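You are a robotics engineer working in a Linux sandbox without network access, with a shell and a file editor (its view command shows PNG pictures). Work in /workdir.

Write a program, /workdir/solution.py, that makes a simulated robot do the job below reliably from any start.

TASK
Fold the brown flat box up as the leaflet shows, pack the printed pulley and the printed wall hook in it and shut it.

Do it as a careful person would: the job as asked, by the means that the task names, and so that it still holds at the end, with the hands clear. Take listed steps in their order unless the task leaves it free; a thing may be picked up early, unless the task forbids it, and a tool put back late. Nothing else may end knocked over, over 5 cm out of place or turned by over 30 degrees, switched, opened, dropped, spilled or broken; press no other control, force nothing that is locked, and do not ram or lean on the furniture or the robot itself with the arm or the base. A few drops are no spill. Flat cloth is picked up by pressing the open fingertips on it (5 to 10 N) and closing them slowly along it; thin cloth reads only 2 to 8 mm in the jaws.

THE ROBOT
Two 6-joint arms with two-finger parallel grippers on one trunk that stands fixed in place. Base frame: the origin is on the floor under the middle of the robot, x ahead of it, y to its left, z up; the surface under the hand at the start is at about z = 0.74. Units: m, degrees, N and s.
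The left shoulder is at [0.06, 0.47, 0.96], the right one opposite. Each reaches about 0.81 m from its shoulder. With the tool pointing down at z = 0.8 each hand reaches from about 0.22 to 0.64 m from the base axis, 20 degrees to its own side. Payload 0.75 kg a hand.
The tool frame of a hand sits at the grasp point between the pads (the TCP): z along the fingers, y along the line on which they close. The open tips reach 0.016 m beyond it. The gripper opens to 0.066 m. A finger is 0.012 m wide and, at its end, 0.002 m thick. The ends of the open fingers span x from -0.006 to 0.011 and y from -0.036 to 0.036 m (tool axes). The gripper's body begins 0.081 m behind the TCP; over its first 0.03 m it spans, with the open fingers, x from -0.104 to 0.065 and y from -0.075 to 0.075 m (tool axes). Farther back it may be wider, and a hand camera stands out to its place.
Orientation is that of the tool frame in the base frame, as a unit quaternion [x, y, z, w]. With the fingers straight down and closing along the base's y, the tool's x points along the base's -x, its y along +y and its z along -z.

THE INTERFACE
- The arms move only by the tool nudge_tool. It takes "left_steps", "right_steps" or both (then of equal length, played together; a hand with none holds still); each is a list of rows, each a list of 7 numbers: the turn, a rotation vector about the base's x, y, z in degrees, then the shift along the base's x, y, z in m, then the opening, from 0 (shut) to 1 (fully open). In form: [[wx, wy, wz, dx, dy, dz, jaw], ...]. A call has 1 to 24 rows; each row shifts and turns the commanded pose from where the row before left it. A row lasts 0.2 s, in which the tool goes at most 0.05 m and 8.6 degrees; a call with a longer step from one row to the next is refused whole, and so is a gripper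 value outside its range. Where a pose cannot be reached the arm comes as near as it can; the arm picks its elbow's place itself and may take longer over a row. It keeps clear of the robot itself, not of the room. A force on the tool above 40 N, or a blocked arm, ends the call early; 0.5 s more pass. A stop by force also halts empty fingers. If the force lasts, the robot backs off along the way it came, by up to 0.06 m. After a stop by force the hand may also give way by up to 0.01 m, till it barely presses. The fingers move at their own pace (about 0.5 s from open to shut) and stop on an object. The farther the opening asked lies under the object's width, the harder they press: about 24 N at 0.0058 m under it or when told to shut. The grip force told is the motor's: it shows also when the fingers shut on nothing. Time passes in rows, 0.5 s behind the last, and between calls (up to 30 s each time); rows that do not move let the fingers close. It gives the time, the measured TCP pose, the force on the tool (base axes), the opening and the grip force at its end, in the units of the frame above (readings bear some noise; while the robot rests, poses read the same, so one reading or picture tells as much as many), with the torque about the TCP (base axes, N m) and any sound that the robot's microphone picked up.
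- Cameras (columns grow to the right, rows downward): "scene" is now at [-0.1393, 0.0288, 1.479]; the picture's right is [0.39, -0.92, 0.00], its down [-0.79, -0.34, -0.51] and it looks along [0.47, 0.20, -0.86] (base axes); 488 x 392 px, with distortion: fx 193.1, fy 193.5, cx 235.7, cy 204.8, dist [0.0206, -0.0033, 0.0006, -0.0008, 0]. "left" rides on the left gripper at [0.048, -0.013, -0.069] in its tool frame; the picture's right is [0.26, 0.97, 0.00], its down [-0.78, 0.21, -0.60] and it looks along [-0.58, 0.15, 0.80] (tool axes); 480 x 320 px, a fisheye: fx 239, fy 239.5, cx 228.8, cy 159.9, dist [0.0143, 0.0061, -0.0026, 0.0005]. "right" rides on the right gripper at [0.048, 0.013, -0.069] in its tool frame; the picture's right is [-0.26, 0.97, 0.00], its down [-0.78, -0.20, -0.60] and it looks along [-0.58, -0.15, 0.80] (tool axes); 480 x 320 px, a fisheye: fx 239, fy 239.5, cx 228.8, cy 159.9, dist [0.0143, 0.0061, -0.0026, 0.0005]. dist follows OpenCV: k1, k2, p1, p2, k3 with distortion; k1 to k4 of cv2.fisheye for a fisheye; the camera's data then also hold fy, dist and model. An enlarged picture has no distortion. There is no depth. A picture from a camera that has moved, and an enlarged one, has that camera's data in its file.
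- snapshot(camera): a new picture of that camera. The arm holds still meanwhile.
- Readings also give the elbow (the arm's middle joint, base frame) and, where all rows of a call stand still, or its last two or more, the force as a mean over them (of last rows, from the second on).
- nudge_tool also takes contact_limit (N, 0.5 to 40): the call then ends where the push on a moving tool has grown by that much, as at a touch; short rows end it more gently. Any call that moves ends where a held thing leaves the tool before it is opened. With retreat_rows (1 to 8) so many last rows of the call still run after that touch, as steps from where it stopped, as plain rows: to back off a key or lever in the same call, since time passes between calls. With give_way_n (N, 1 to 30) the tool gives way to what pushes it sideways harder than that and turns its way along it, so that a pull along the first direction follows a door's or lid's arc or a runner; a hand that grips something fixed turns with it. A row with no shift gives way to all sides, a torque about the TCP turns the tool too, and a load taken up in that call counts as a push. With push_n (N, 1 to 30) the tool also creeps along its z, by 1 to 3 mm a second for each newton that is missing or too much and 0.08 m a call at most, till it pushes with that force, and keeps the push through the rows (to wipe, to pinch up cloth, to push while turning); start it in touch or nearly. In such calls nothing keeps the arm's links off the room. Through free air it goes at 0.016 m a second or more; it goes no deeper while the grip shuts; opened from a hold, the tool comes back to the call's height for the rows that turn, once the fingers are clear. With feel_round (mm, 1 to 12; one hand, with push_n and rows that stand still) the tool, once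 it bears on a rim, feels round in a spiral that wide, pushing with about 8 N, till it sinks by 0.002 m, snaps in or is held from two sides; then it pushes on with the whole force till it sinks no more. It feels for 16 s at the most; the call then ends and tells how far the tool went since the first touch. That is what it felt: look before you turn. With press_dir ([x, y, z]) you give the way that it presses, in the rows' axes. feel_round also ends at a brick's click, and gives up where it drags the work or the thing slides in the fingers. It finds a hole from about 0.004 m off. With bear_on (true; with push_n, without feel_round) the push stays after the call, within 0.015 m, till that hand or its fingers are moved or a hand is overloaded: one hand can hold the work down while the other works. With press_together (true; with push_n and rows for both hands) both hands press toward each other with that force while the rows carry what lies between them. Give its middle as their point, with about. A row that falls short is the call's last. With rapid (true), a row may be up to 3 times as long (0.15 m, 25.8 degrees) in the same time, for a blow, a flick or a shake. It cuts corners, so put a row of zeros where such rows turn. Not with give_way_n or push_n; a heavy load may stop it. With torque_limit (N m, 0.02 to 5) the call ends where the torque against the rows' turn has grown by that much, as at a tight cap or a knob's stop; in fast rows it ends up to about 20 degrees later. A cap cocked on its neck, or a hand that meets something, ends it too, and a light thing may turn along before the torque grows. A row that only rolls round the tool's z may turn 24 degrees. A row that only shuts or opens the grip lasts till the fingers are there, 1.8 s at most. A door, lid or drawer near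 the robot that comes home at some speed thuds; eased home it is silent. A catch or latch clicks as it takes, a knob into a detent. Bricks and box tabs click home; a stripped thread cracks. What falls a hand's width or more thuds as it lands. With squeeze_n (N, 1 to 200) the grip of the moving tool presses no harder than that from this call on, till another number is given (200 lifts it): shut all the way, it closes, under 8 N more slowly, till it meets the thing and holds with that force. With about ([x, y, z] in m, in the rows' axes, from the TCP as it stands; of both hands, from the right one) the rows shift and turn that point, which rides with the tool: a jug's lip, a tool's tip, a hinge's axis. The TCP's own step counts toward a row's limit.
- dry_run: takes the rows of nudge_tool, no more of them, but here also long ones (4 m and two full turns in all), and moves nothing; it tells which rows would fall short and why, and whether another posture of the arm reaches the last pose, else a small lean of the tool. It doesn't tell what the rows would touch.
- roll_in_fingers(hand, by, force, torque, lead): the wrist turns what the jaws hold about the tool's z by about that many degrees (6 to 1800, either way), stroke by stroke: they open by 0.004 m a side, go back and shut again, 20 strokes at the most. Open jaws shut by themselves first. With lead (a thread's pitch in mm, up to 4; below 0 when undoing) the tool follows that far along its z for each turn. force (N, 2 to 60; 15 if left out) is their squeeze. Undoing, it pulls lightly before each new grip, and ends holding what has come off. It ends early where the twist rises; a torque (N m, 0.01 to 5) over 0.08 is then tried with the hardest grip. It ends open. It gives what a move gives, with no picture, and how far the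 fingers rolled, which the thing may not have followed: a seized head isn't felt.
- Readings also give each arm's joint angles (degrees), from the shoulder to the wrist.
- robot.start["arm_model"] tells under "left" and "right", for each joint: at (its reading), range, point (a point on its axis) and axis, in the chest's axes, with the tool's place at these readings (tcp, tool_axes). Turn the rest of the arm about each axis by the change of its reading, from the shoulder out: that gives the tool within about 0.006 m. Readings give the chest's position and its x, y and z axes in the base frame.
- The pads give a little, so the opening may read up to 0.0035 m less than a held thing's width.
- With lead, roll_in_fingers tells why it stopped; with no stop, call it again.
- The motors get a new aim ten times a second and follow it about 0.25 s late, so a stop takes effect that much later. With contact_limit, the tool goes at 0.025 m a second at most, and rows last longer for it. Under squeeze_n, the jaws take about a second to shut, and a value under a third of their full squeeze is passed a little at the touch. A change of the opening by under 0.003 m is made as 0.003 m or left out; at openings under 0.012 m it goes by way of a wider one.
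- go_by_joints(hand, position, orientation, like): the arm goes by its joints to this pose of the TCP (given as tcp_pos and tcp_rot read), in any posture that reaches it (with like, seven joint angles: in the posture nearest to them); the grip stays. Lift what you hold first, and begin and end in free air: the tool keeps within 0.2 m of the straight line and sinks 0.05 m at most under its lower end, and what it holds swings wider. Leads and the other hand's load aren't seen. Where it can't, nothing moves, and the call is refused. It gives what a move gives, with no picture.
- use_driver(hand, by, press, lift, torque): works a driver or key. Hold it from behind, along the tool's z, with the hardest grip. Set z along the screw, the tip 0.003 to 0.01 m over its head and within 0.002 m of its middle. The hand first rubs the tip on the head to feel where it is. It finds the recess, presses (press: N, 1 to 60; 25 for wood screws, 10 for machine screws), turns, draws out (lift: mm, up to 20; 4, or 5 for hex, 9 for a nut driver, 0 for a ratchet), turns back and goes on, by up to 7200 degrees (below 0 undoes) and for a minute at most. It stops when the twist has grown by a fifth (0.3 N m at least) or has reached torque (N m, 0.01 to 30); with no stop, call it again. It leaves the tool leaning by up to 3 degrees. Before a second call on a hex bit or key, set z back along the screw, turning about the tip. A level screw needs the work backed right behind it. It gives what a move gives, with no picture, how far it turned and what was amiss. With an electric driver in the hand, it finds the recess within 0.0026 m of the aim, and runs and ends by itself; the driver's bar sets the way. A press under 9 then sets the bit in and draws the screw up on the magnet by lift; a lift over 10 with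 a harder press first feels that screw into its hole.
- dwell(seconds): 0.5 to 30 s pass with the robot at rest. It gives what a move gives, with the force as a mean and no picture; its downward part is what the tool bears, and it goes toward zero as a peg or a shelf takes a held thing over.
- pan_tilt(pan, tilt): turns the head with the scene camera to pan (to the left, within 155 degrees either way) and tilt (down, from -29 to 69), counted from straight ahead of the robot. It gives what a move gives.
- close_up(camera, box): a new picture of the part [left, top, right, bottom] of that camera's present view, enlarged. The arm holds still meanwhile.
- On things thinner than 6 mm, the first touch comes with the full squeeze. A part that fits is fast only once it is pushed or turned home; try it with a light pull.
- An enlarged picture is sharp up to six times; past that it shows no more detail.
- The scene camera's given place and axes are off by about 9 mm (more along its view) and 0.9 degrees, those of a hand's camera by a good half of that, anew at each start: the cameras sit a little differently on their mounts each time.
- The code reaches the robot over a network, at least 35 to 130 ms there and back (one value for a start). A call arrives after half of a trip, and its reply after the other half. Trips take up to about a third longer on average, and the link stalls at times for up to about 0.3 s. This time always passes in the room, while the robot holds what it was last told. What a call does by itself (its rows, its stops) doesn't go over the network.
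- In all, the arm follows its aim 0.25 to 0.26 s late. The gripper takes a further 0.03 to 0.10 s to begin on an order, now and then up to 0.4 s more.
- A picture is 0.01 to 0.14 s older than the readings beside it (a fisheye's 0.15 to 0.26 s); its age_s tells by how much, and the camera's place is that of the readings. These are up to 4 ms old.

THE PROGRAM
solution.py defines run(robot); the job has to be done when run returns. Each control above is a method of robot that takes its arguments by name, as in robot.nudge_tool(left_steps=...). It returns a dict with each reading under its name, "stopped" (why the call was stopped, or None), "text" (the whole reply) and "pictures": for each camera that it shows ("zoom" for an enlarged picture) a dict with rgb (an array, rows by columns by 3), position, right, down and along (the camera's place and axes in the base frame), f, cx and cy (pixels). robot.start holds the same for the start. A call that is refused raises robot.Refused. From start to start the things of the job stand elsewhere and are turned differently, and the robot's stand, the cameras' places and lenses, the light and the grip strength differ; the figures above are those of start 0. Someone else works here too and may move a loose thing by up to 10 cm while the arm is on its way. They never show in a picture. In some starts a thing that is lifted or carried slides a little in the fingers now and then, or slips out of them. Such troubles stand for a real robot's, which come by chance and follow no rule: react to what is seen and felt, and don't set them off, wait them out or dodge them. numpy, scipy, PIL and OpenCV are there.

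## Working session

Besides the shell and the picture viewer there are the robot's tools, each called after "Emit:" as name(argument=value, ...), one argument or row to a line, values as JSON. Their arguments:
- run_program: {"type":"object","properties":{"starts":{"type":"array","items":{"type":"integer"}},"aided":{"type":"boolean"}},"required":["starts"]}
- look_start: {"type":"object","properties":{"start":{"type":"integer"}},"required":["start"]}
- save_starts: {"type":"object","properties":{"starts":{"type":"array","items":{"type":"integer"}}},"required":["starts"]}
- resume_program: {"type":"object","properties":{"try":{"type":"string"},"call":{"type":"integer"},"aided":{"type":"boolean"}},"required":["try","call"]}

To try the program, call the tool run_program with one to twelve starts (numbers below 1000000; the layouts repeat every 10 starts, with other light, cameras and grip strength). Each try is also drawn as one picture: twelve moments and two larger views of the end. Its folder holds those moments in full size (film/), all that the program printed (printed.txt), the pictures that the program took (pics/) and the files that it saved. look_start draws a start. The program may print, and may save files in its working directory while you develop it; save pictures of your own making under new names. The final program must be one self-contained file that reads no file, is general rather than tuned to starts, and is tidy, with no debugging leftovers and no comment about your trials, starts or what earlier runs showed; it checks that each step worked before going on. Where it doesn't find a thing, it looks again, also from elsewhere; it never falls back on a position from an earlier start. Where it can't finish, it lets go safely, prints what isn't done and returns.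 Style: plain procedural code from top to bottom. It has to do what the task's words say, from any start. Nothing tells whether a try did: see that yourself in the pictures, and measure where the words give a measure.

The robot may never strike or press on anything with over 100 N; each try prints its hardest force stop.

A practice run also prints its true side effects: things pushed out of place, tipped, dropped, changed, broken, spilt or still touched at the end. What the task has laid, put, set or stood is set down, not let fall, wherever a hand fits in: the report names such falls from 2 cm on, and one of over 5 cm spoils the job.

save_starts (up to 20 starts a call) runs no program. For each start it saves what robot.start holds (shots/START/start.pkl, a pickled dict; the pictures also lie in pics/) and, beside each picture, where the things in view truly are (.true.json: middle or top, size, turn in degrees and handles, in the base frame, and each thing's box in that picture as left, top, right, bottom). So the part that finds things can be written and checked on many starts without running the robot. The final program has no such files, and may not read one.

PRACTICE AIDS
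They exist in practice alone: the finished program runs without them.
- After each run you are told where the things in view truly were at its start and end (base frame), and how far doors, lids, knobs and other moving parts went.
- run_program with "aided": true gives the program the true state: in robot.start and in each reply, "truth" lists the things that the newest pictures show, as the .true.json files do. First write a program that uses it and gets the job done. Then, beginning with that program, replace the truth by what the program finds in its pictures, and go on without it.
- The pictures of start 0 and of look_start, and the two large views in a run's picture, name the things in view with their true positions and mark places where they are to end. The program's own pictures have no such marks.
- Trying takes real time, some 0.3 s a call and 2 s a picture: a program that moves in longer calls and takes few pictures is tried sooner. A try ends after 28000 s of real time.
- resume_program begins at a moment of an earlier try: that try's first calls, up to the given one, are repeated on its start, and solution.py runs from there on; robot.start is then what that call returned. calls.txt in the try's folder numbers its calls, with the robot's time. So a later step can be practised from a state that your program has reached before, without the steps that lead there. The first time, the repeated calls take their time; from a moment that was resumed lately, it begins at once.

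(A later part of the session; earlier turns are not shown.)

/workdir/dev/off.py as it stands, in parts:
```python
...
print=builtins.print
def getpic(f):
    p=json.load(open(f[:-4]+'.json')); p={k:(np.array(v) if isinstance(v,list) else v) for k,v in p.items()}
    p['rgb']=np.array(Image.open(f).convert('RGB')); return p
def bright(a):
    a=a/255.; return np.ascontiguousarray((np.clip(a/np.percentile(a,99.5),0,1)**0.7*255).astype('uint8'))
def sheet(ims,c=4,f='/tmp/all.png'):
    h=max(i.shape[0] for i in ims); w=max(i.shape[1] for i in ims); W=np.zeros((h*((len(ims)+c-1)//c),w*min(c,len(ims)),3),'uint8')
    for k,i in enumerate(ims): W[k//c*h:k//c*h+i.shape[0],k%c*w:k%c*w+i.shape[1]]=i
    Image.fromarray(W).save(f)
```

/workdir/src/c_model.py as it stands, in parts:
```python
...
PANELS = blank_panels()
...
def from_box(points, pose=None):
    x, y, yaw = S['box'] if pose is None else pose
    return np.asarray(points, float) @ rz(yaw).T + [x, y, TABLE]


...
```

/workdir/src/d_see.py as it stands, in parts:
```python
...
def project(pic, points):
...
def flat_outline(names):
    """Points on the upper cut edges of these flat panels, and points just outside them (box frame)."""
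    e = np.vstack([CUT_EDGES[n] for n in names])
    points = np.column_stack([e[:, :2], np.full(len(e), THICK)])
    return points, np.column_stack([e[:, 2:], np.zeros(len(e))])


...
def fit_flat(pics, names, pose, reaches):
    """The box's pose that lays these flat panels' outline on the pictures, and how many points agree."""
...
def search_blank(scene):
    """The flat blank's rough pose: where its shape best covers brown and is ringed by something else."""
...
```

```bash
cd /workdir; cat src/e_fold.py; cat dev/dbg.py; cat dev/s.sh dev/g.sh dev/l.sh dev/off.py
```

```text
# ---------------------------------------------------------------- holding, shifting and folding

SIDE = {'left': 1, 'right': -1}
OTHER = {'left': 'right', 'right': 'left'}
END = np.array([0.0025, 0.0, 0.016])
HEEL = np.array([0.0085, 0.0, 0.016])
FLANK = np.array([0.0185, 0.0, -0.012])


def wait(seconds):
    note(S['robot'].dwell(seconds=seconds))


def box_vector(v):
    return rz(S['box'][2]) @ np.asarray(v, float)


def leaned(R, outward, degrees):
    """The tool leant so that its body hangs out along a direction of the box."""
    return turn(degrees * np.cross(UP, box_vector(outward))) @ R


def pad(R, outward, opening, point=END):
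    """The tip of the finger that stands farther out along a direction of the box."""
    return point + [0, np.sign(R[:, 1] @ box_vector(outward)) * opening / 2, 0]


def aimed_at(hand):
    return S['goal'][hand][0] + S['goal'][hand][1] @ END


def safe_height():
    return TABLE + (0.21 if S['folds'].get('back') else 0.11)


def rise(hand):
    if aimed_at(hand)[2] < safe_height() - 0.001:
        line(hand, [way(np.r_[aimed_at(hand)[:2], safe_height()], speed=0.025)], END)


def fly(hand, p, R, point=END, opening=None, watch=False):
    """Rise, cross over at a safe height and come down to a place; a box that nothing holds is watched on the way."""
    rise(hand)
    swing({hand: joints_for(hand, np.r_[p[:2], max(p[2], safe_height())], R, point)}, opening, rest=0)
    if watch:
        watch_box()
    line(hand, [way(p, speed=0.025)], point)
    if watch:
        watch_box()


def stand_back(*hands):
    for hand in hands:
        rise(hand)
    swing({hand: inverse(hand, np.array([0.38, 0.27 * SIDE[hand] - 0.07, 0.98]), tool(-60 * SIDE[hand], 10)) for hand in hands}, OPENING)


def pinching(hand):
    return 0.0008 < gap(hand) < 0.013 and S['reading'][hand + '_grasp_force'] > 3


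def check_pinch(hand, name):
    if not pinching(hand):
        raise Failed('the %s is not between the fingers' % name)


def heel(R):
    """The middle between the fingertips' lowest corners."""
    return np.array([0.0085 if R[2, 0] < 0 else -0.003, 0.0, 0.016])


def hold(hand, place, azimuth, tilt, roll=0, opening=OPENING, force=6):
    """Hold the card down with the fingertips."""
    point = heel(box_tool(azimuth, tilt, roll))
    fly(hand, from_box([*place, 0.02]), box_tool(azimuth, tilt, roll), point, opening, watch=True)
    line(hand, [way(from_box([*place, THICK])), way(push=-force * UP)], point, rest=1)


def let_go(hand):
    point = heel(S['goal'][hand][1])
    p = tip_at(hand, point)
    line(hand, [way(p, speed=0.008), way(p + 0.02 * UP)], point)


def together(ways, point):
    """Both hands go through their waypoints in step."""
    tracks = {hand: line_track(hand, ways[hand], point) for hand in ways}
    n = max(len(track) for track in tracks.values())
    for hand, track in tracks.items():
        table = np.array([[*S['aim'][hand], S['opening'][hand]]] + [[*q, opening] for q, opening in track])
        steps = np.column_stack([np.interp(np.linspace(0, 1, n + 1)[1:], np.linspace(0, 1, len(table)), column) for column in table.T])
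        tracks[hand] = [(step[:6], step[6]) for step in steps]
    return play(tracks, rest=1)


def shift_box(pose):
    """Slide the box to a pose, with one hand on its bottom and one on its lid."""
    places = {'left': (0, 0.02), 'right': (0, -0.19)}
    tools = {}
    for hand, place in places.items():
        ends = [(from_box([*place, 0], at) - SHOULDER[hand])[:2] for at in (S['box'], pose)]
        tools[hand] = tool(heading(sum(ends)), np.clip(300 * (max(map(np.linalg.norm, ends)) - 0.55), 10, 38))
        fly(hand, from_box([*place, 0.02]), tools[hand], HEEL, 0.008, watch=True)
    together({hand: [way(from_box([*place, THICK])), way(push=-4 * UP)] for hand, place in places.items()}, HEEL)
    S['box'] = np.array(pose, float)
    goals = {hand: from_box([*place, THICK]) for hand, place in places.items()}
    together({hand: [way(goal, push=-4 * UP, speed=0.012)] for hand, goal in goals.items()}, HEEL)
    together({hand: [way(goal + (goal - tip_at(hand, HEEL)) * [1, 1, 0], push=-4 * UP)] for hand, goal in goals.items()}, HEEL)
    together({hand: [way(tip_at(hand, HEEL)), way(tip_at(hand, HEEL) + 0.02 * UP)] for hand in HANDS}, HEEL)
    stand_back(*HANDS)


def pry(hand, edge, outward, azimuth):
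    """Raise a flat panel's cut edge: nip it against a fingertip that stands on the card, and roll over that tip."""
    edge, outward = np.array([*edge, 0.0]), np.array([*outward, 0.0])

    def nip(inward, height, roll, opening, force):
        R = leaned(box_tool(azimuth, 0), -outward, roll)
        inner = from_box(edge - inward * outward + height * UP)
        return way(inner + R @ (END - pad(R, -outward, opening)), R, opening, -force * UP, 0.008)

    for roll in (-2, -1, -3):
        first = nip(0.060, 0.02, roll, OPENING, 0)
        fly(hand, first['p'], first['R'], END, OPENING, watch=True)
        line(hand, [nip(0.060, 0.004, roll, OPENING, 0), nip(0.060, 0.004, roll, OPENING, 14)], END, rest=1)
        line(hand, [nip(0.058, 0.004, roll, 0.053, 14), nip(0.058, 0.004, roll, 0.053, 14), nip(0.058, 0.004, 28, 0.049, 14)], END)
        nipped = S['reading'][hand + '_grasp_force'] > 1.5
        wait(4)
        line(hand, [nip(0.057, 0.004, 28, 0.049, 0), nip(0.057, 0.008, 28, 0.056, 0), nip(0.057, 0.04, 28, 0.056, 0)], END)
        stand_back(hand)
        locate()
        if nipped:
            return


def sweep(hand, crease, outward, width, azimuth, tilt, lean, angle, name):
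    """Get a fingertip under a raised edge, push the panel over to an angle and hold it there while the crease sets."""
    crease, outward = np.array([*crease, THICK / 2]), np.array([*outward, 0.0])
    R = leaned(box_tool(azimuth, tilt), outward, lean)
    tip = pad(R, outward, OPENING, HEEL)

    def arc(a, force, radius=width - 0.009):
        along, normal = (np.cos(np.radians(b)) * outward + np.sin(np.radians(b)) * UP for b in (a, a + 90))
        return way(from_box(crease + radius * along - 0.0015 * normal), push=force * box_vector(normal))

    outside = from_box(crease + (width + 0.008) * outward)
    fly(hand, outside + 0.015 * UP, R, tip, OPENING)
    line(hand, [way(outside, speed=0.006), arc(4, 0)], tip)
    line(hand, [arc(a, min(a / 25, 3)) for a in np.linspace(15, angle, 9)], tip, rest=1)
    wait(8)
    line(hand, [arc(a, 0) for a in np.linspace(angle - 15, 0.6 * angle - 20, 4)], tip)
    S['folds'][name] = 0.6 * angle


def fold_side(s):
    where = 'far' if s > 0 else 'near'
    pry('right', (s * 0.129, -0.055), (s, 0), 90)
    hold('left', (-s * 0.015, 0.05), -90, 30)
    sweep('right', (s * 0.0815, -0.045), (s, 0), 0.0475, 90, 22 if s < 0 else 28, 18 if s < 0 else 12, 135, where + ' side')
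    let_go('left')
    stand_back(*HANDS)
    check_fold(where + ' side', 62, *HANDS)


def fold_ear(hand, s):
    """Take an ear by its faces, turn it round its crease and hold it there while the crease sets."""
    e = SIDE[hand]
    name = ('far ' if s > 0 else 'near ') + ('front ear' if e > 0 else 'back ear')
    if name in S['folds']:
        return

    def at(angle, height=0.031, opening=None):
        along = np.array([-s * np.sin(np.radians(angle)), e * np.cos(np.radians(angle)), 0])
        return way(from_box([s * 0.085, e * 0.0735, height] + 0.034 * along), box_tool(heading(-along), 0), opening, speed=0.012)

    first = at(0)
    fly(hand, first['p'], first['R'], END, 0.03)
    line(hand, [at(0, opening=0)], END, rest=2)
    check_pinch(hand, name)
    most = 100
    while most < 128 and joint_margin(joints_for(hand, at(most)['p'], at(most)['R'], END)) > 3:
        most += 1
    line(hand, [at(a) for a in np.linspace(12, most, 12)], END)
    wait(8)
    check_pinch(hand, name)
    rest = 0.6 * most
    line(hand, [at(a) for a in np.linspace(most - 12, rest, 4)] + [at(rest, opening=0.025), at(rest, 0.065)], END)
    S['folds'][name] = rest


def fold_ears(hand):
    e = SIDE[hand]
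    hold(OTHER[hand], (0, -e * 0.042), 90 * e, 32, 180, 0.012)
    for s in (-1, 1):
        fold_ear(hand, s)
    let_go(OTHER[hand])
    stand_back(*HANDS)


def on_panel(name, point, folds):
    """Where a point of the flat blank gets to with these folds."""
    A, a = panel_frames(folds)[name]
    return from_box(A @ np.asarray(point, float) + a)


def on_inner_wall(along, wall, over):
    """A point of the inner wall's outer face and the way into the card there (box frame), for these two bends."""
    inner = max(min(over / 2, 10), over - 90)
    A, a = panel_frames({'front': wall, 'top': over - inner, 'inner': inner})['inner']
    return A @ [0.0, 0.1316 + along, 0] + a, A[:, 2]


def curl_front():
    """Raise the front wall by the inner wall's end, and bend the two creases at its top in."""
    def at(along, wall, over, force=0.0):
        p, normal = on_inner_wall(along, wall, over)
        return way(from_box(p), push=force * box_vector(normal), speed=0.006)

    pry('left', (0, 0.178), (0, 1), 0)
    hold('right', (0, -0.034), 90, 32, 180, 0.012, force=8)
    R = leaned(box_tool(0, 0), (0, 1, 0), 35)
    tip = pad(R, (0, 1, 0), OPENING)
    fly('left', from_box([0, 0.187, 0.015]), R, tip, OPENING)
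    line('left', [way(from_box([0, 0.187, 0.0015]), speed=0.006), at(0.037, 1, 4)], tip)
    line('left', [at(0.036, *w) for w in ((10, 15, 0.3), (24, 22, 0.8), (38, 25, 1.3), (52, 25, 1.7), (66, 25, 2), (80, 25, 2),
                                          (92, 30, 3), (93, 45, 3.5), (93, 60, 3), (93, 70, 2))], tip)
    wait(6)
    line('left', [at(0.036, 80, 55), at(0.036, 65, 48), at(0.036, 50, 40), at(0.04, 35, 35)], tip)
    S['folds'].update(front=54, top=20, inner=18)
    let_go('right')
    stand_back(*HANDS)
    check_fold('front', 35, *HANDS)


def roll_inner_wall():
    """With one finger outside the front wall, the other rolls the inner wall over the ears and squeezes it flat."""
    def span(wall, over, outside, height, inward, down):
        front, back = on_inner_wall(0.035, wall, over)[0], np.array([0, 0.0767 + outside, height])
        lean = np.degrees(np.arctan2(front[2] - back[2], back[1] - front[1]))
        return way(from_box((front + back) / 2), leaned(box_tool(0, 0), (0, 1, 0), lean), np.linalg.norm(front - back),
                   box_vector([0, -inward, -down]), 0.005)

    def astride(width, height, down, opening):
        return way(from_box([0, 0.0785 - width / 2, height]), box_tool(0, 0), opening, -down * UP, 0.004)

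    if S['folds']['top'] < 40:
        up = ((42, 34, 0.092, 0.050, 0, 0), (56, 40, 0.068, 0.054, 0.3, 0), (70, 45, 0.044, 0.055, 0.8, 0))
        over = ((88, 52, 0.018, 0.048, 1.2, 1), (90, 70, 0.010, 0.037, 1, 2))
    else:
        up = ((40, 70, 0.06, 0.032, 0, 0), (54, 80, 0.032, 0.03, 0, 0), (70, 85, 0.018, 0.03, 0.8, 0))
        over = ()
    over += ((90, 92, 0.008, 0.031, 0.5, 3), (90, 110, 0.008, 0.028, 0, 3), (90, 125, 0.007, 0.025, 0, 3), (90, 140, 0.007, 0.022, 0, 2.5))
    first = span(*up[0])
    fly('left', first['p'], first['R'], END, first['opening'])
    line('left', [span(*w) for w in up[1:]], END)
    line('right', [way(from_box([0, -0.074, 0.038]), opening=0.041, push=-9 * UP, speed=0.004)], FLANK, rest=1)
    S['folds'].update(top=55, inner=40)
    line('left', [span(*w) for w in over] + [astride(0.036, 0.012, 1.5, 0.036), astride(0.034, 0.007, 0, 0.034)], END)
    line('left', [astride(0.024, 0.007, 0, 0.022), astride(0.016, 0.008, 0, 0.01), astride(0.01, 0.008, 0, 0)], END, rest=2)
    # The tabs scrape over the bottom; if they stick, easing the wall upward frees them.
    for lift in (2, 4, 6):
        if gap('left') > 0.012:
            line('left', [astride(0.01, 0.008, -lift, 0)], END, rest=3)
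    line('left', [astride(0.01, 0.008, 8, 0)], END, rest=2)
    line('left', [astride(0.01, 0.008, 8, 0.008)], END, rest=4)
    line('left', [astride(0.01, 0.008, 2, 0.02), astride(0.01, 0.008, 0, 0.03), astride(0.01, 0.075, 0, 0.03)], END)
    learn_command('left', 0.8)


def press_ridge(offset=0.0):
    """Press the front wall's top down with both fingertips."""
    swing({'left': joints_for('left', from_box([0, 0.0705 + offset, 0.07]), box_tool(-90, 0), END)}, 0.05)
    learn_command('left', 0.8)
    line('left', [way(from_box([0, 0.0705 + offset, 0.052]), speed=0.005), way(push=-18 * UP, speed=0.005)], END, rest=10)
    line('left', [way(from_box([0, 0.0705 + offset, 0.07]))], END)


def lock_front():
    """The right hand draws both sides upright by the back ears; the left one rolls the inner wall down till its tabs click."""
    clicks = S['clicks']
    fly('right', from_box([0, -0.077, 0.07]), box_tool(90, 60), FLANK, OPENING, watch=True)
    line('right', [way(from_box([0, -0.077, 0.049])), way(push=-5 * UP)], FLANK, rest=1)
    line('right', [way(from_box([0, -0.075, 0.043]), opening=0.054, push=-8 * UP, speed=0.004)], FLANK, rest=1)
    roll_inner_wall()
    line('right', [way(opening=0.0445, push=-8 * UP, speed=0.004)], FLANK, rest=1)
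    for offset in (0, -0.003, 0.003):
        press_ridge(offset)
        if S['clicks'] > clicks:
            break
    line('right', [way(opening=0.05, push=-3 * UP, speed=0.004), way(from_box([0, -0.077, 0.07]))], FLANK)
    stand_back(*HANDS)
    if S['clicks'] == clicks:
        raise Failed('the tabs did not click')
    S['folds'].update(dict.fromkeys([name for name in PANELS if 'side' in name or 'ear' in name.split()] + ['front', 'top', 'inner'], 90))
    check_fold('front', 78, *HANDS)

# ======== development aids
import builtins, pickle, glob, time
np.set_printoptions(precision=4,suppress=True,linewidth=200)
D={'n':0,'truth':{}}
def print(*a,**k):
    with open('log.txt','a') as f: builtins.print(*a,file=f,**k)
_note=note
def note(r):
    D['n']+=1
    for t in r.get('truth',[]): D['truth'][t['name'].replace('brown flat box ','')]=t
    if 'clock' in r:
        extra=[l for l in r['text'].split('\n') if not l.startswith(('stops so far','clock','left_','right_','chest','head pan','left joints allow','right joints allow'))]
        if extra: print('   !',D['n'],[e[:90] for e in extra])
    return _note(r)
SHORT={'right side':'sN','left side':'sF','right front ear':'fN','left front ear':'fF','right back ear':'bN','left back ear':'bF','front wall':'F','wall top':'T','inner wall':'I','back wall':'B','lid':'L','right lid wing':'wN','left lid wing':'wF','lid flap':'P'}
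def fm(v,k=1,d=0): return '['+' '.join(f'{x*k:.{d}f}' for x in v)+']'
def truebox():
    b=D['truth']['brown flat box']; return np.array([*b['centre'][:2],(b['yaw'])%360-180])
def tstate(ang=None):
    T=D['truth']; b=T.get('brown flat box')
    if not b: return ''
    return ' '.join(['box',fm(to_box(b['centre']),1000),f"{truebox()[2]-S['box'][2]:.0f}/{b['tilt']}"]+[f"{s}={T[n]['now']:.0f}" for n,s in SHORT.items() if n in T and (s in ang.split() if ang else abs(T[n]['now'])>1.5)])
def show(h,tag='',ang=None,point=TIP):
    save(D['n'],True); p,R,_=S['goal'][h]; t=tip_at(h,point)
    print(D['n'],tag,h[0],'tip',fm(to_box(t),1000),'err',fm(to_box(t)-to_box(p+R@point),1000),'F',fm(np.array(S['reading'][h+'_force'])@rz(S['box'][2])),tstate(ang))
def save(tag,quiet=False):
    a={k:v for k,v in S.items() if k not in('robot','dbg')}
    a['reading']={k:v for k,v in a['reading'].items() if k not in('pictures','truth')}
    if 'scene' in a: a['scene']={k:(v if k!='rgb' else v.shape) for k,v in a['scene'].items() if k!='brown'}
    pickle.dump((a,D),open(f'state_{tag}.pkl','wb'))
    if not quiet: print('SAVED',tag,'call',D['n'])
def load(robot,run,tag):
    st=open('/workdir/dev/start.txt').read().strip() if False else '*'
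    a,b=pickle.load(open(glob.glob(f'/workdir/runs/{run}*/state_{tag}.pkl')[0],'rb')); S.update(a); D.update(b); S['robot']=robot
    if isinstance(S['scene']['rgb'],tuple): S['scene']['rgb']=np.zeros(S['scene']['rgb'],'uint8')
bp=lambda *p: from_box(p)
def look(X=0,Y=0,half=0.14): return close_look(bp(X,Y,0.03),half)
def bR(az,tilt,lean=0,roll=0):
    return rz(S['box'][2]) @ ry(lean) @ tool(az,tilt,roll)
def goto(hand,p,R,point=TIP,opening=None):
    swing({hand:joints_for(hand,p,R,point)},opening)

import sys as _sys
def where(skip=('line','attempt','wait','play','swing','where','_w','report','run','<module>','<lambda>')):
    f=_sys._getframe(1); out=[]
    while f:
        if f.f_code.co_name in globals() and f.f_code.co_name not in skip: out.append((f.f_code.co_name,f.f_lineno-f.f_code.co_firstlineno))
        f=f.f_back
    return out
_line,_wait,_locate,_standback=line,wait,locate,stand_back
def _changes():
    T=D['truth']; b=T.get('brown flat box'); last=D.setdefault('last',{})
    if not b: return ''
    o=[]
    for n,s in SHORT.items():
        if n in T and s in D.get('ang','').split(): last[s]=T[n]['now']; o.append(f"{s}={last[s]:.1f}")
        elif n in T and abs(T[n]['now']-last.get(s,0))>1.5: last[s]=T[n]['now']; o.append(f"{s}={last[s]:.0f}")
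    return ' '.join(['box',fm(to_box(b['centre']),1000),f"{(truebox()[2]-S['box'][2]+180)%360-180:.0f}/{b['tilt']:.0f}"]+o)
def line(hand,ways,point=TIP,rest=0,**o):
    t=_line(hand,ways,point,rest,**o); w=where() or [('run',0)]
    if not S.get('offline'):
        save(D['n'],True)
        if w[0][0] not in D.get('quiet',('fly','stand_back','let_go')):
            p,R,_=S['goal'][hand]; a=tip_at(hand,point); r=S['reading']
            print(D['n'],'%s:%d'%w[0],hand[0],fm(to_box(a),1000),'e',fm(to_box(a)-to_box(p+R@point),1000),'F',fm(np.array(r[hand+'_force'])@rz(S['box'][2])),f"g{gap(hand)*1000:.0f}/{r[hand+'_grasp_force']:.0f}",_changes())
            if D.get('film') and w[0][0] in D['film']: look(*D.get('at',(0,0,0.16)))
    return t
def locate(*a,**k):
    r=_locate(*a,**k) if not S.get('offline') else 999
    if not S.get('offline'): save(D['n'],True); print(D['n'],'located',fm(S['box'],1,3),r,tstate(),'t=%.0f'%S['reading']['clock'])
    return r

_check_fold,_watch,_match,_perform,_find_part,_plan=check_fold,watch_box,match_box,perform,find_part,plan_grip
def match_box(pics,free=(),*a,**k):
    r=_match(pics,free,*a,**k); T=D['truth']
    if 'brown flat box' in T:
        tb=truebox(); d=(r[0]-tb); d[2]=(d[2]+180)%360-180
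        print(D['n'],'  match',len(pics),fm(d*[1000,1000,1],1,1),{n:int(v) for n,v in r[1].items()},'%.2f'%r[2])
    else: print(D['n'],'  match',len(pics),fm(r[0],1,3),{n:int(v) for n,v in r[1].items()},'%.2f'%r[2])
    return r
def perform(what,*a):
    D['todo']=what; save(D['n'],True); print('==',D['n'],what,'t=%.0f'%S['reading']['clock'],tstate())
    return _perform(what,*a)
def find_part(name):
    p=_find_part(name); t=D['truth'].get('printed '+name)
    print(D['n'],'found',name,fm(p['place'][:2],1,3),p['yaw'],p['mirror'],'%.2f'%p['fit'],t and (t['centre'],t['yaw'],t['tilt'])); return p
def plan_grip(name,part):
    r=_plan(name,part)
    if not S.get('offline'): print(D['n'],'plan',*r[:3],fm(r[3],1000))
    return r
def go_on(robot,run,tag,first=None,last=None,steps=None):
    load(robot,run,tag); names=[s[0] for s in STEPS]
    i=names.index(D['todo']) if first is None else first
    for st in STEPS[i:last]:
        if not perform(*st): print('GAVE UP'); break
    print('== end',D['n'],'t=%.0f'%S['reading']['clock'],tstate()); save(D['n'],True)
_run=run
def run(robot):
    _run(robot); print('== end',D['n'],'t=%.0f'%S['reading']['clock'],tstate())
#!/bin/bash
# summary of the last N runs
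cd /workdir; for d in $(ls -d runs/* | tail -${1:-1}); do echo "#### $d"; python3 - $d <<'PY'
import sys,re
out=[]
for l in open(sys.argv[1]+'/log.txt'):
    l=l.rstrip()
    if l.startswith('=='):
        m=re.match(r'== (\d+) (.*) t=(\d+)',l)
        out.append('['+m.group(1)+' '+' '.join(m.group(2).replace('fold the ','').replace(' the','').split()[:2])+']' if m else '\n'+l)
    elif re.search('Try|Stop|Not done|While|stopped|GAVE|FAILED|packed',l) and 'left the tool' not in l: out.append('\n   '+l[:150]+'\n')
    elif 'heard' in l: out.append(re.search('heard: ([^\']*)',l).group(1)[:30])
    elif re.search(r'match [23]',l): out.append(re.search(r'\{.*\}',l).group(0).split(': ')[-1][:-1])
    elif ' plan ' in l: out.append('plan:'+'/'.join(l.split()[2:5]))
    elif ' found ' in l: out.append('f'+l.split('] ')[1].split()[2])
print(' '.join(out))
PY
done
#!/bin/bash
cd /workdir; d=$(ls -d runs/* | tail -1); echo $d; grep -v "match" $d/log.txt | sed 's/ run:0//' | cut -c1-${1:-170}
#!/bin/bash
cd /workdir; d=$(ls -d runs/* | tail -1); echo $d; cat $d/log.txt | cut -c1-260; python3 dev/sheet.py l "${1:-:}" ${2:-4} ${3:-1} >/dev/null 2>&1
import sys,json,glob
exec(''.join(open(f).read() for f in sorted(glob.glob('/workdir/src/*.py')))+open('/workdir/dev/dbg.py').read())
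from PIL import Image
print=builtins.print
def getpic(f):
    p=json.load(open(f[:-4]+'.json')); p={k:(np.array(v) if isinstance(v,list) else v) for k,v in p.items()}
    p['rgb']=np.array(Image.open(f).convert('RGB')); return p
def bright(a):
    a=a/255.; return np.ascontiguousarray((np.clip(a/np.percentile(a,99.5),0,1)**0.7*255).astype('uint8'))
def sheet(ims,c=4,f='/tmp/all.png'):
    h=max(i.shape[0] for i in ims); w=max(i.shape[1] for i in ims); W=np.zeros((h*((len(ims)+c-1)//c),w*min(c,len(ims)),3),'uint8')
    for k,i in enumerate(ims): W[k//c*h:k//c*h+i.shape[0],k%c*w:k%c*w+i.shape[1]]=i
    Image.fromarray(W).save(f)
```

```bash
cd /workdir; for k in 0 6; do echo "### $k"; awk '/== .* back wall/{f=1} f' runs/049_start$k/log.txt | head -24 | cut -c1-200; done; echo; cat runs/041_start6/log.txt | head -30 | cut -c1-200; diff <(sed -n '/^def raise_back/,/^def fold_wing/p' runs/041_start6/solution.py) <(sed -n '/^def raise_back/,/^def fold_wing/p' src/f_lid.py)
```

```text
### 0
== 329 fold the back wall up t=575 box [1 8 1] 1/0 sN=89 sF=89 fN=90 fF=90 bN=76 bF=74 F=89 T=89 I=90
330   match 1 [-0.3 -7.1 -1.0] {} 0.91
330 located [0.423 0.084 0.324] None box [2 6 1] 1/0 sN=89 sF=89 fN=90 fF=90 bN=76 bF=74 F=89 T=89 I=90 t=575
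332   match 1 [-0.0 -7.5 -1.1] {} 0.92
334   match 1 [-0.0 -7.5 -1.1] {} 0.91
335 take_front_wall:4 l [-2 74 21] e [-2 0 1] F [3 -3 4] g40/0 box [2 6 1] 1/0
336 take_front_wall:5 l [-2 74 19] e [-2 1 -1] F [1 -1 6] g8/24 box [2 7 1] 1/0
337 take_front_wall:7 l [-2 74 19] e [-2 1 -1] F [-1 1 14] g8/24 box [2 7 1] 1/0
338 carry_box:7 l [0 76 19] e [0 3 -1] F [3 -0 18] g8/24 box [7 9 1] 1/0
339   match 1 [-2.0 -5.5 -1.0] {} 0.88
339 located [0.403 0.024 5.241] None box [4 6 1] 1/0 sN=89 sF=89 fN=90 fF=90 bN=76 bF=74 F=90 T=90 I=91 t=587
340 raise_back:8 l [-1 79 18] e [-1 1 -2] F [12 -13 -7] g8/24 box [5 11 20] 1/14
343 raise_back:11 r [4 -217 122] e [4 1 8] F [12 0 -10] g66/0 box [6 12 21] 1/14 B=3 L=2
346 raise_back:14 r [5 -19 179] e [5 0 9] F [-16 -16 -4] g66/0 box [5 9 3] 2/1 B=13 L=103
349 raise_back:16 r [4 -234 216] e [4 1 8] F [-0 1 -8] g66/0 box [5 9 2] 2/0 B=-0 L=55
350 rise:2 r [4 -234 217] e [4 0 7] F [-1 1 -8] g66/0 box [5 9 2] 2/0
353   match 2 [-4.4 -7.2 -1.8] {'back': 40} 0.35
== 353 fold the near wing in t=626 box [5 9 2] 2/0 sN=89 sF=89 fN=90 fF=90 bN=76 bF=75 F=90 T=90 I=91 L=55
354   match 1 [-4.4 -9.2 -7.0] {'back': 50} 0.44
355   match 1 [-3.4 -3.7 -7.0] {'back': 49} 0.39
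356   match 1 [-3.4 -4.7 -7.2] {'back': 49} 0.40
357   match 1 [-1.4 -9.7 -7.6] {'back': 50} 0.45
Trying to fold the near wing in: the box was not found.
359 back_off:6 l [-10 75 70] e [-1 -0 -3] F [-2 2 -8] g28/0 box [1 11 2] 8/0
### 6
== 334 fold the back wall up t=572 box [1 5 1] 1/0 sN=91 sF=89 fN=90 fF=90 bN=69 bF=64 F=89 T=91 I=88
335   match 1 [-0.4 -0.6 -0.7] {} 0.90
335 located [0.422 0.088 0.917] None box [2 1 1] 0/0 sN=91 sF=89 fN=90 fF=90 bN=69 bF=64 F=89 T=91 I=88 t=572
337   match 1 [-1.5 -1.2 -0.1] {} 0.90
339   match 1 [-1.5 -1.2 -0.1] {} 0.89
340 take_front_wall:4 l [-1 74 21] e [-1 0 1] F [2 -2 5] g40/0 box [2 1 1] 0/0
341 take_front_wall:5 l [-2 75 17] e [-2 1 -3] F [0 0 5] g8/22 box [2 2 1] 0/0
342 take_front_wall:7 l [-2 75 17] e [-2 1 -3] F [-6 6 11] g8/23 box [2 1 1] 0/0
343 carry_box:7 l [-1 76 18] e [-1 3 -2] F [2 -2 15] g8/22 box [4 3 1] 0/0
344   match 1 [-0.5 -1.0 0.0] {} 0.88
344 located [0.401 0.022 5.315] None box [3 1 1] -0/0 sN=91 sF=89 fN=90 fF=90 bN=69 bF=64 F=90 T=91 I=90 t=584
345 raise_back:8 l [-1 79 18] e [-1 -0 -2] F [10 -13 -7] g8/22 box [4 4 20] 1/14
348 raise_back:11 r [-0 -219 111] e [-0 -0 -3] F [14 0 -10] g66/0 box [3 5 21] 1/14
351 raise_back:14 r [1 -20 170] e [1 -1 -1] F [-19 -19 -3] g66/0 box [4 3 4] 1/2 sN=90 B=7 L=108
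354 raise_back:16 r [-0 -234 206] e [-0 0 -2] F [-2 1 -10] g66/0 box [3 3 2] 1/0 B=-0 L=58
355 rise:2 r [1 -234 208] e [1 0 -2] F [-2 2 -9] g66/0 box [3 3 2] 1/0
358   match 2 [-2.9 -1.0 -0.7] {'back': 40} 0.36
== 358 fold the near wing in t=622 box [3 3 2] 1/0 sN=90 sF=89 fN=90 fF=90 bN=69 bF=64 F=90 T=91 I=90 L=58
359   match 1 [-5.9 -4.0 -6.1] {'back': 53} 0.45
360   match 1 [-4.4 -6.0 -6.9] {'back': 54} 0.48
361   match 1 [-4.4 -1.5 -6.7] {'back': 52} 0.43
362   match 1 [-4.4 -3.5 -6.9] {'back': 53} 0.45
Trying to fold the near wing in: the box was not found.
364 back_off:6 l [-6 76 69] e [-1 1 -4] F [-1 -0 -9] g28/0 box [4 4 2] 7/0

272 take_front_wall:3 l [0 72 21] e [0 -2 1] F [2 -2 5] g40/0 box [3 1 1] -0/0 bN=82.6 bF=84.1 B=0.0 L=-0.0
273 take_front_wall:4 l [0 72 19] e [0 -2 -1] F [-5 6 6] g8/21 box [4 -0 1] -0/0 bN=82.5 bF=83.9 I=97 B=0.0 L=-0.0
274 carry_box:6 l [2 73 21] e [2 -0 1] F [-11 14 3] g8/22 box [6 0 2] 0/0 bN=82.5 bF=83.9 B=0.3 L=-0.0
275 raise_back:7 l [1 79 20] e [1 -0 -1] F [11 -12 -7] g8/22 box [4 3 20] 0/14 bN=82.5 bF=83.9 B=-1.3 L=-0.3
279 raise_back:10 r [2 -217 114] e [2 2 1] F [14 -0 -11] g66/0 box [5 4 21] 0/14 bN=82.5 bF=83.9 B=1.2 L=0.7
283 raise_back:13 r [2 -19 173] e [2 -1 2] F [-18 -19 -5] g66/0 box [5 1 4] 0/2 bN=90.0 bF=90.0 B=90.5 L=11.0
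287 raise_back:15 r [2 -233 209] e [2 2 1] F [-3 2 -10] g66/0 box [5 1 2] 0/0 bN=85.8 bF=85.9 B=42.5 L=0.3
7a8
>     take_front_wall()
10c11
<     fly('right', first['p'], first['R'], END, OPENING, 0.16)
---
>     fly('right', first['p'], first['R'], END, OPENING)
17c18,20
<     S['folds'].update(back=52, lid=6)
---
>     S['folds'].update(back=42)
>     stand_back('right')
>     check_fold('back', 30, 'right')
```

```bash
cd /workdir; for k in 0 6; do echo "### $k"; awk '/== .* back ears/{f=1} /== .* back wall/{f=0} f' runs/049_start$k/log.txt | grep -v match | grep -E "==|bN|bF|!|Try" | cut -c1-170; done
```

```text
### 0
== 164 fold the back ears in t=255 box [2 4 2] -0/0 sN=77 sF=79
173 fold_ear:13 r [-84 -108 27] e [1 -1 -4] F [1 -1 5] g2/24 box [2 7 1] 1/0 sN=87 bN=-2
174 fold_ear:18 r [-55 -55 27] e [3 -3 -4] F [-5 -18 -0] g2/24 box [2 6 1] 1/0 sN=89 bN=128
176 fold_ear:22 r [-51 -82 62] e [1 -1 -3] F [-1 -2 -9] g25/0 box [2 6 1] 1/0 sN=78 bN=76
181 fold_ear:18 r [60 -56 30] e [2 -4 -1] F [-14 -22 4] g2/23 box [3 6 1] 1/0 sF=91 bF=130
183 fold_ear:22 r [52 -82 61] e [1 -1 -4] F [0 -1 -9] g25/0 box [4 6 1] 2/0 sF=80 bF=77
== 187 fold the front ears in t=320 box [4 6 1] 2/0 sN=77 sF=80 bN=76 bF=77
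188 located [0.425 -0.057 -13.011] None box [2 7 1] 1/0 sN=77 sF=80 bN=76 bF=77 t=320
204 located [0.430 0.066 -2.691] None box [1 7 2] 1/0 sN=77 sF=79 bN=75 bF=76 t=340
220 located [0.425 0.081 -0.432] None box [1 7 2] 0/0 sN=77 sF=79 bN=75 bF=76 t=358
== 242 fold the front wall up t=423 box [1 8 1] 1/0 sN=78 sF=80 fN=73 fF=75 bN=75 bF=76
243 located [0.426 0.082 -0.214] None box [1 7 1] 1/0 sN=78 sF=80 fN=73 fF=75 bN=75 bF=76 t=423
   ! 249 ['stopped in row 7 (left hand): the force on the tool passed its limit at 40 N (the readings']
Trying to fold the front wall up: a move was stopped: stopped in row 7 (left hand): the force on the tool passed its limit at 40 N (the readings are from after the stop);
254 located [0.427 0.080 -0.457] None box [2 7 2] 0/0 sN=78 sF=80 fN=73 fF=75 bN=75 bF=76 t=438
265 located [0.430 0.076 -1.544] None box [0 6 2] 1/0 sN=78 sF=80 fN=73 fF=75 bN=75 bF=76 T=3 I=5 t=458
== 284 lock the front wall t=502 box [0 6 1] 1/0 sN=75 sF=76 fN=77 fF=77 bN=75 bF=76 F=54 T=21 I=12
285 located [0.428 0.075 -1.126] None box [2 7 1] 0/0 sN=75 sF=76 fN=77 fF=77 bN=75 bF=76 F=54 T=21 I=12 t=502
301 located [0.424 0.082 -0.367] None box [3 7 2] 0/0 sN=75 sF=76 fN=77 fF=77 bN=75 bF=76 F=53 T=21 I=12 t=520
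307 lock_front:5 r [-2 -76 41] e [-2 -1 -2] F [-11 -11 19] g52/0 box [1 7 1] 0/0 sN=84 sF=82 fN=82 fF=80 bN=78 F=50
310 roll_inner_wall:20 l [1 99 70] e [1 -1 -1] F [-11 6 3] g52/0 box [2 7 1] 0/0 fN=88 fF=87 bF=79 F=78
311 roll_inner_wall:21 r [-1 -76 35] e [-1 -2 -3] F [-9 -9 19] g38/0 box [2 7 2] 0/0 sN=92 sF=89 fN=89 bF=77
   ! 313 ['stopped in row 4 (left hand): the held thing left the tool; the commanded pose is now the ']
315 roll_inner_wall:24 l [2 70 12] e [2 -3 4] F [10 -9 -7] g9/22 box [4 4 5] -1/3 bN=82 bF=82 F=90 T=71 I=109 B=3
316 roll_inner_wall:29 l [-1 73 5] e [-1 -1 -3] F [9 -9 13] g8/22 box [2 6 1] 0/0 sF=90 bN=78 bF=76 T=74 I=106 B=0
   ! 321 ['heard: click, click']
321 press_ridge:4 l [-1 72 52] e [-1 1 -0] F [-8 8 32] g50/0 box [2 6 1] 0/0 bN=76 T=89 I=90
### 6
== 180 fold the back ears in t=275 box [-0 1 1] -1/0 sN=80 sF=75
190 fold_ear:18 r [-55 -53 31] e [3 -0 0] F [-5 -16 1] g2/22 box [2 2 1] 0/0 sN=90 bN=128
192 fold_ear:22 r [-50 -81 64] e [2 0 -1] F [-0 -0 -9] g25/0 box [2 2 1] 0/0 sN=80 bN=76
197 fold_ear:18 r [55 -50 31] e [-3 3 -0] F [-14 -17 0] g2/22 box [3 3 1] 1/0 sF=90 bF=128
199 fold_ear:22 r [53 -81 62] e [2 0 -3] F [-1 -3 -8] g25/0 box [4 3 1] 1/0 sF=76 bF=76
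== 203 fold the front ears in t=338 box [4 3 1] 1/0 sN=80 sF=76 bN=76 bF=76
204 located [0.416 -0.053 -14.287] None box [3 2 1] 0/0 sN=80 sF=76 bN=76 bF=76 t=338
220 located [0.432 0.071 -3.067] None box [3 2 2] 0/0 sN=80 sF=75 bN=75 bF=76 t=358
236 located [0.426 0.082 -1.069] None box [2 1 2] 0/0 sN=80 sF=75 bN=75 bF=76 t=375
== 258 fold the front wall up t=438 box [4 1 1] 0/0 sN=81 sF=76 fN=74 fF=76 bN=74 bF=75
259 located [0.427 0.082 -1.743] None box [2 1 1] 1/0 sN=81 sF=76 fN=74 fF=76 bN=74 bF=75 t=438
270 located [0.429 0.076 -2.112] None box [1 1 2] 0/0 sN=80 sF=76 fN=73 fF=76 bN=74 bF=75 I=9 t=458
== 289 lock the front wall t=501 box [1 1 1] 0/0 sN=75 sF=75 fN=77 fF=77 bN=74 bF=75 F=54 T=17 I=17
290 located [0.427 0.076 -1.606] None box [3 1 1] -0/0 sN=75 sF=75 fN=77 fF=77 bN=74 bF=75 F=54 T=17 I=17 t=501
306 located [0.423 0.084 0.064] None box [3 1 1] -0/0 sN=75 sF=75 fN=77 fF=76 bN=74 bF=75 F=53 T=17 I=17 t=518
311 lock_front:4 r [-2 -77 46] e [-2 0 -3] F [2 0 11] g65/0 box [3 1 1] -0/0 sN=77 bN=74 F=52
312 lock_front:5 r [-0 -74 43] e [-0 1 -0] F [-13 -13 20] g55/0 box [3 1 1] -0/0 sN=84 sF=79 fN=82 bN=76 F=50
318 roll_inner_wall:23 l [1 62 10] e [1 1 3] F [-2 2 10] g35/3 box [4 2 1] -0/0 bN=78 bF=78 F=90 T=92 I=54
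320 roll_inner_wall:28 l [3 73 11] e [3 -0 3] F [0 0 -7] g8/20 box [5 0 2] -0/1 bN=80 bF=80 T=70 I=110
322 roll_inner_wall:30 l [-1 75 1] e [-1 1 -7] F [4 -2 13] g9/4 box [4 2 1] -0/0 bN=78 bF=77
   ! 326 ['heard: click, click']
326 press_ridge:4 l [-2 70 49] e [-2 -1 -3] F [-1 0 33] g50/0 box [4 2 1] -0/0 bN=76 bF=72 T=91 I=88
328 lock_front:12 r [-0 -77 66] e [-0 0 -4] F [12 13 -10] g50/0 box [1 5 1] 1/0 bN=69 bF=64
```

```bash
cd /workdir; for k in 0 6; do echo "### $k"; grep -E "pry|stopped|Try|==" runs/049_start$k/log.txt | head -48 | cut -c1-150; done; cat runs/049_start2/log.txt | head -20; ls runs/049_start2/pics
```

```text
### 0
== 40 fold the near side up t=66 box [-2 7 1] 1/0
94 pry:12 r [-105 -55 1] e [-3 -0 -2] F [-2 -2 27] g65/0 box [1 8 1] 1/0
95 pry:13 r [-98 -55 15] e [-6 -0 -1] F [-15 -18 29] g50/4 box [2 8 1] 1/0 sN=33
97 pry:16 r [-98 -56 47] e [-1 -1 -6] F [-1 -1 -8] g56/0 box [8 9 1] 1/0 sN=14
== 118 fold the far side up t=183 box [4 7 1] 2/0 sN=77
140 pry:12 r [100 -55 0] e [-2 -0 -3] F [-9 -14 29] g66/0 box [2 7 1] 0/0
141 pry:13 r [96 -56 15] e [4 -1 -1] F [13 13 14] g52/6 box [0 8 1] 0/0 sF=35
143 pry:16 r [97 -53 49] e [0 2 -4] F [-1 -3 -8] g56/0 box [-4 9 1] 0/0 sF=15
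== 164 fold the back ears in t=255 box [2 4 2] -0/0 sN=77 sF=79
== 187 fold the front ears in t=320 box [4 6 1] 2/0 sN=77 sF=80 bN=76 bF=77
== 242 fold the front wall up t=423 box [1 8 1] 1/0 sN=78 sF=80 fN=73 fF=75 bN=75 bF=76
248 pry:12 l [-1 153 2] e [-1 2 -1] F [1 0 30] g66/0 box [1 7 1] 1/0
   ! 249 ['stopped in row 7 (left hand): the force on the tool passed its limit at 40 N (the readings']
Trying to fold the front wall up: a move was stopped: stopped in row 7 (left hand): the force on the tool passed its limit at 40 N (the readings are f
259 pry:12 l [-4 152 2] e [-4 1 -1] F [-11 5 26] g66/0 box [2 7 1] 0/0
260 pry:13 l [-2 148 16] e [-2 6 0] F [-16 19 30] g52/4 box [2 9 1] 0/0 T=16 I=19
262 pry:16 l [-1 147 53] e [-1 1 -0] F [-2 2 -8] g55/0 box [4 2 2] -1/0 T=3 I=5
== 284 lock the front wall t=502 box [0 6 1] 1/0 sN=75 sF=76 fN=77 fF=77 bN=75 bF=76 F=54 T=21 I=12
   ! 313 ['stopped in row 4 (left hand): the held thing left the tool; the commanded pose is now the ']
== 329 fold the back wall up t=575 box [1 8 1] 1/0 sN=89 sF=89 fN=90 fF=90 bN=76 bF=74 F=89 T=89 I=90
== 353 fold the near wing in t=626 box [5 9 2] 2/0 sN=89 sF=89 fN=90 fF=90 bN=76 bF=75 F=90 T=90 I=91 L=55
Trying to fold the near wing in: the box was not found.
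Trying to fold the near wing in: the box was not found.
Trying to fold the near wing in: the box was not found.
Trying to fold the near wing in: the box was not found.
== end 379 t=644 box [3 8 2] 7/0 sN=89 sF=89 fN=90 fF=90 bN=76 bF=75 F=89 T=89 I=90 L=55
### 6
== 40 fold the near side up t=64 box [2 2 1] 0/0
62 pry:12 r [-102 -55 2] e [-0 0 -1] F [4 9 32] g65/0 box [2 2 1] 0/0
   ! 63 ['stopped in row 8 (right hand): the force on the tool passed its limit at 40 N (the reading']
Trying to fold the near side up: a move was stopped: stopped in row 8 (right hand): the force on the tool passed its limit at 40 N (the readings are f
89 pry:12 r [-101 -55 2] e [1 0 -1] F [3 8 29] g66/0 box [3 2 1] 0/0
90 pry:13 r [-96 -54 16] e [-4 1 1] F [-10 -12 28] g52/7 box [-1 2 1] 0/0 sN=51
92 pry:16 r [-97 -55 49] e [-0 -0 -4] F [-2 -4 -8] g56/0 box [8 3 1] 0/0 sN=26
== 113 fold the far side up t=173 box [4 2 2] 1/0 sN=80
135 pry:12 r [101 -54 1] e [-1 1 -1] F [-1 -3 29] g66/0 box [2 2 1] 0/0
136 pry:13 r [93 -56 14] e [1 -1 -1] F [10 14 14] g46/0 box [0 1 1] -1/0 sF=6
138 pry:16 r [97 -56 49] e [0 -1 -4] F [-1 -3 -8] g56/0 box [-1 2 1] -1/0
   ! 146 ['stopped in row 8 (right hand): the force on the tool passed its limit at 40 N (the reading']
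Trying to fold the far side up: a move was stopped: stopped in row 8 (right hand): the force on the tool passed its limit at 40 N (the readings are fr
156 pry:12 r [102 -54 2] e [0 1 -1] F [5 4 24] g65/0 box [2 2 1] 0/0
157 pry:13 r [95 -55 15] e [2 -0 -0] F [11 15 12] g50/2 box [-1 1 1] 0/0 sF=39
159 pry:16 r [99 -52 54] e [2 3 1] F [-1 1 -8] g56/0 box [-2 2 1] -1/0 sF=18
== 180 fold the back ears in t=275 box [-0 1 1] -1/0 sN=80 sF=75
== 203 fold the front ears in t=338 box [4 3 1] 1/0 sN=80 sF=76 bN=76 bF=76
== 258 fold the front wall up t=438 box [4 1 1] 0/0 sN=81 sF=76 fN=74 fF=76 bN=74 bF=75
264 pry:12 l [-2 152 -0] e [-2 1 -3] F [3 -1 27] g66/0 box [2 1 1] 1/0
265 pry:13 l [-1 146 15] e [-1 4 -1] F [-15 15 29] g55/12 box [2 2 2] 1/0 T=14 I=23
267 pry:16 l [-0 146 50] e [-0 1 -3] F [-1 0 -8] g56/0 box [3 -5 2] -0/0 T=0 I=9
== 289 lock the front wall t=501 box [1 1 1] 0/0 sN=75 sF=75 fN=77 fF=77 bN=74 bF=75 F=54 T=17 I=17
== 334 fold the back wall up t=572 box [1 5 1] 1/0 sN=91 sF=89 fN=90 fF=90 bN=69 bF=64 F=89 T=91 I=88
== 358 fold the near wing in t=622 box [3 3 2] 1/0 sN=90 sF=89 fN=90 fF=90 bN=69 bF=64 F=90 T=91 I=90 L=58
Trying to fold the near wing in: the box was not found.
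Trying to fold the near wing in: the box was not found.
Trying to fold the near wing in: the box was not found.
Trying to fold the near wing in: the box was not found.
== end 384 t=639 box [4 0 2] 6/0 sN=90 sF=89 fN=90 fF=90 bN=69 bF=64 F=89 T=90 I=90 L=58
Stopping: the flat box was not found.
Not done: fold the near side up, fold the far side up, fold the back ears in, fold the front ears in, fold the front wall up, lock the front wall, fold the back wall up, fold the near wing in, fold the far wing in, fold the flap in, pack the pulley, pack the wall hook, shut the lid.
== end 12 t=13 box [-27 -4 1] 0/0
000_left.json
000_left.png
000_right.json
000_right.png
000_scene.json
000_scene.png
003_scene.json
003_scene.png
004_zoom.json
004_zoom.png
006_scene.json
006_scene.png
007_zoom.json
007_zoom.png
009_scene.json
009_scene.png
010_zoom.json
010_zoom.png
```

```bash
cd /workdir; cat > /tmp/t1.py <<'E'
exec(open('/workdir/dev/off.py').read())
d='/workdir/runs/049_start2/pics/'
ims=[]
for a,b in (('003_scene','004_zoom'),('006_scene','007_zoom'),('009_scene','010_zoom')):
    sc=getpic(d+a+'.png'); z=getpic(d+b+'.png')
    score,pose=search_blank(sc); print(score,pose)
    p,ag=fit_flat([z],PANELS,pose,(14,8,4)); print(p,ag)
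    im=bright(z['rgb'])
    pts,_=flat_outline(PANELS)
    for u,v in project(z,from_box(pts,pose)): cv2.circle(im,(int(u),int(v)),1,(255,0,0),-1)
    for u,v in project(z,from_box(pts,p)): cv2.circle(im,(int(u),int(v)),1,(0,255,0),-1)
    ims+=[bright(sc['rgb']),im]
sheet(ims,2)
E
python3 /tmp/t1.py
```

```text
0.49302414 (np.float64(0.5050000000000006), np.float64(-0.09499999999999931), 8)
[ 0.499  -0.0979  8.7364] 84
0.51104695 (np.float64(0.5050000000000006), np.float64(-0.10499999999999932), 8)
[ 0.4987 -0.1046  8.8542] 88
0.48197013 (np.float64(0.5050000000000006), np.float64(-0.0899999999999993), 8)
[ 0.4979 -0.0912  8.6243] 87
```

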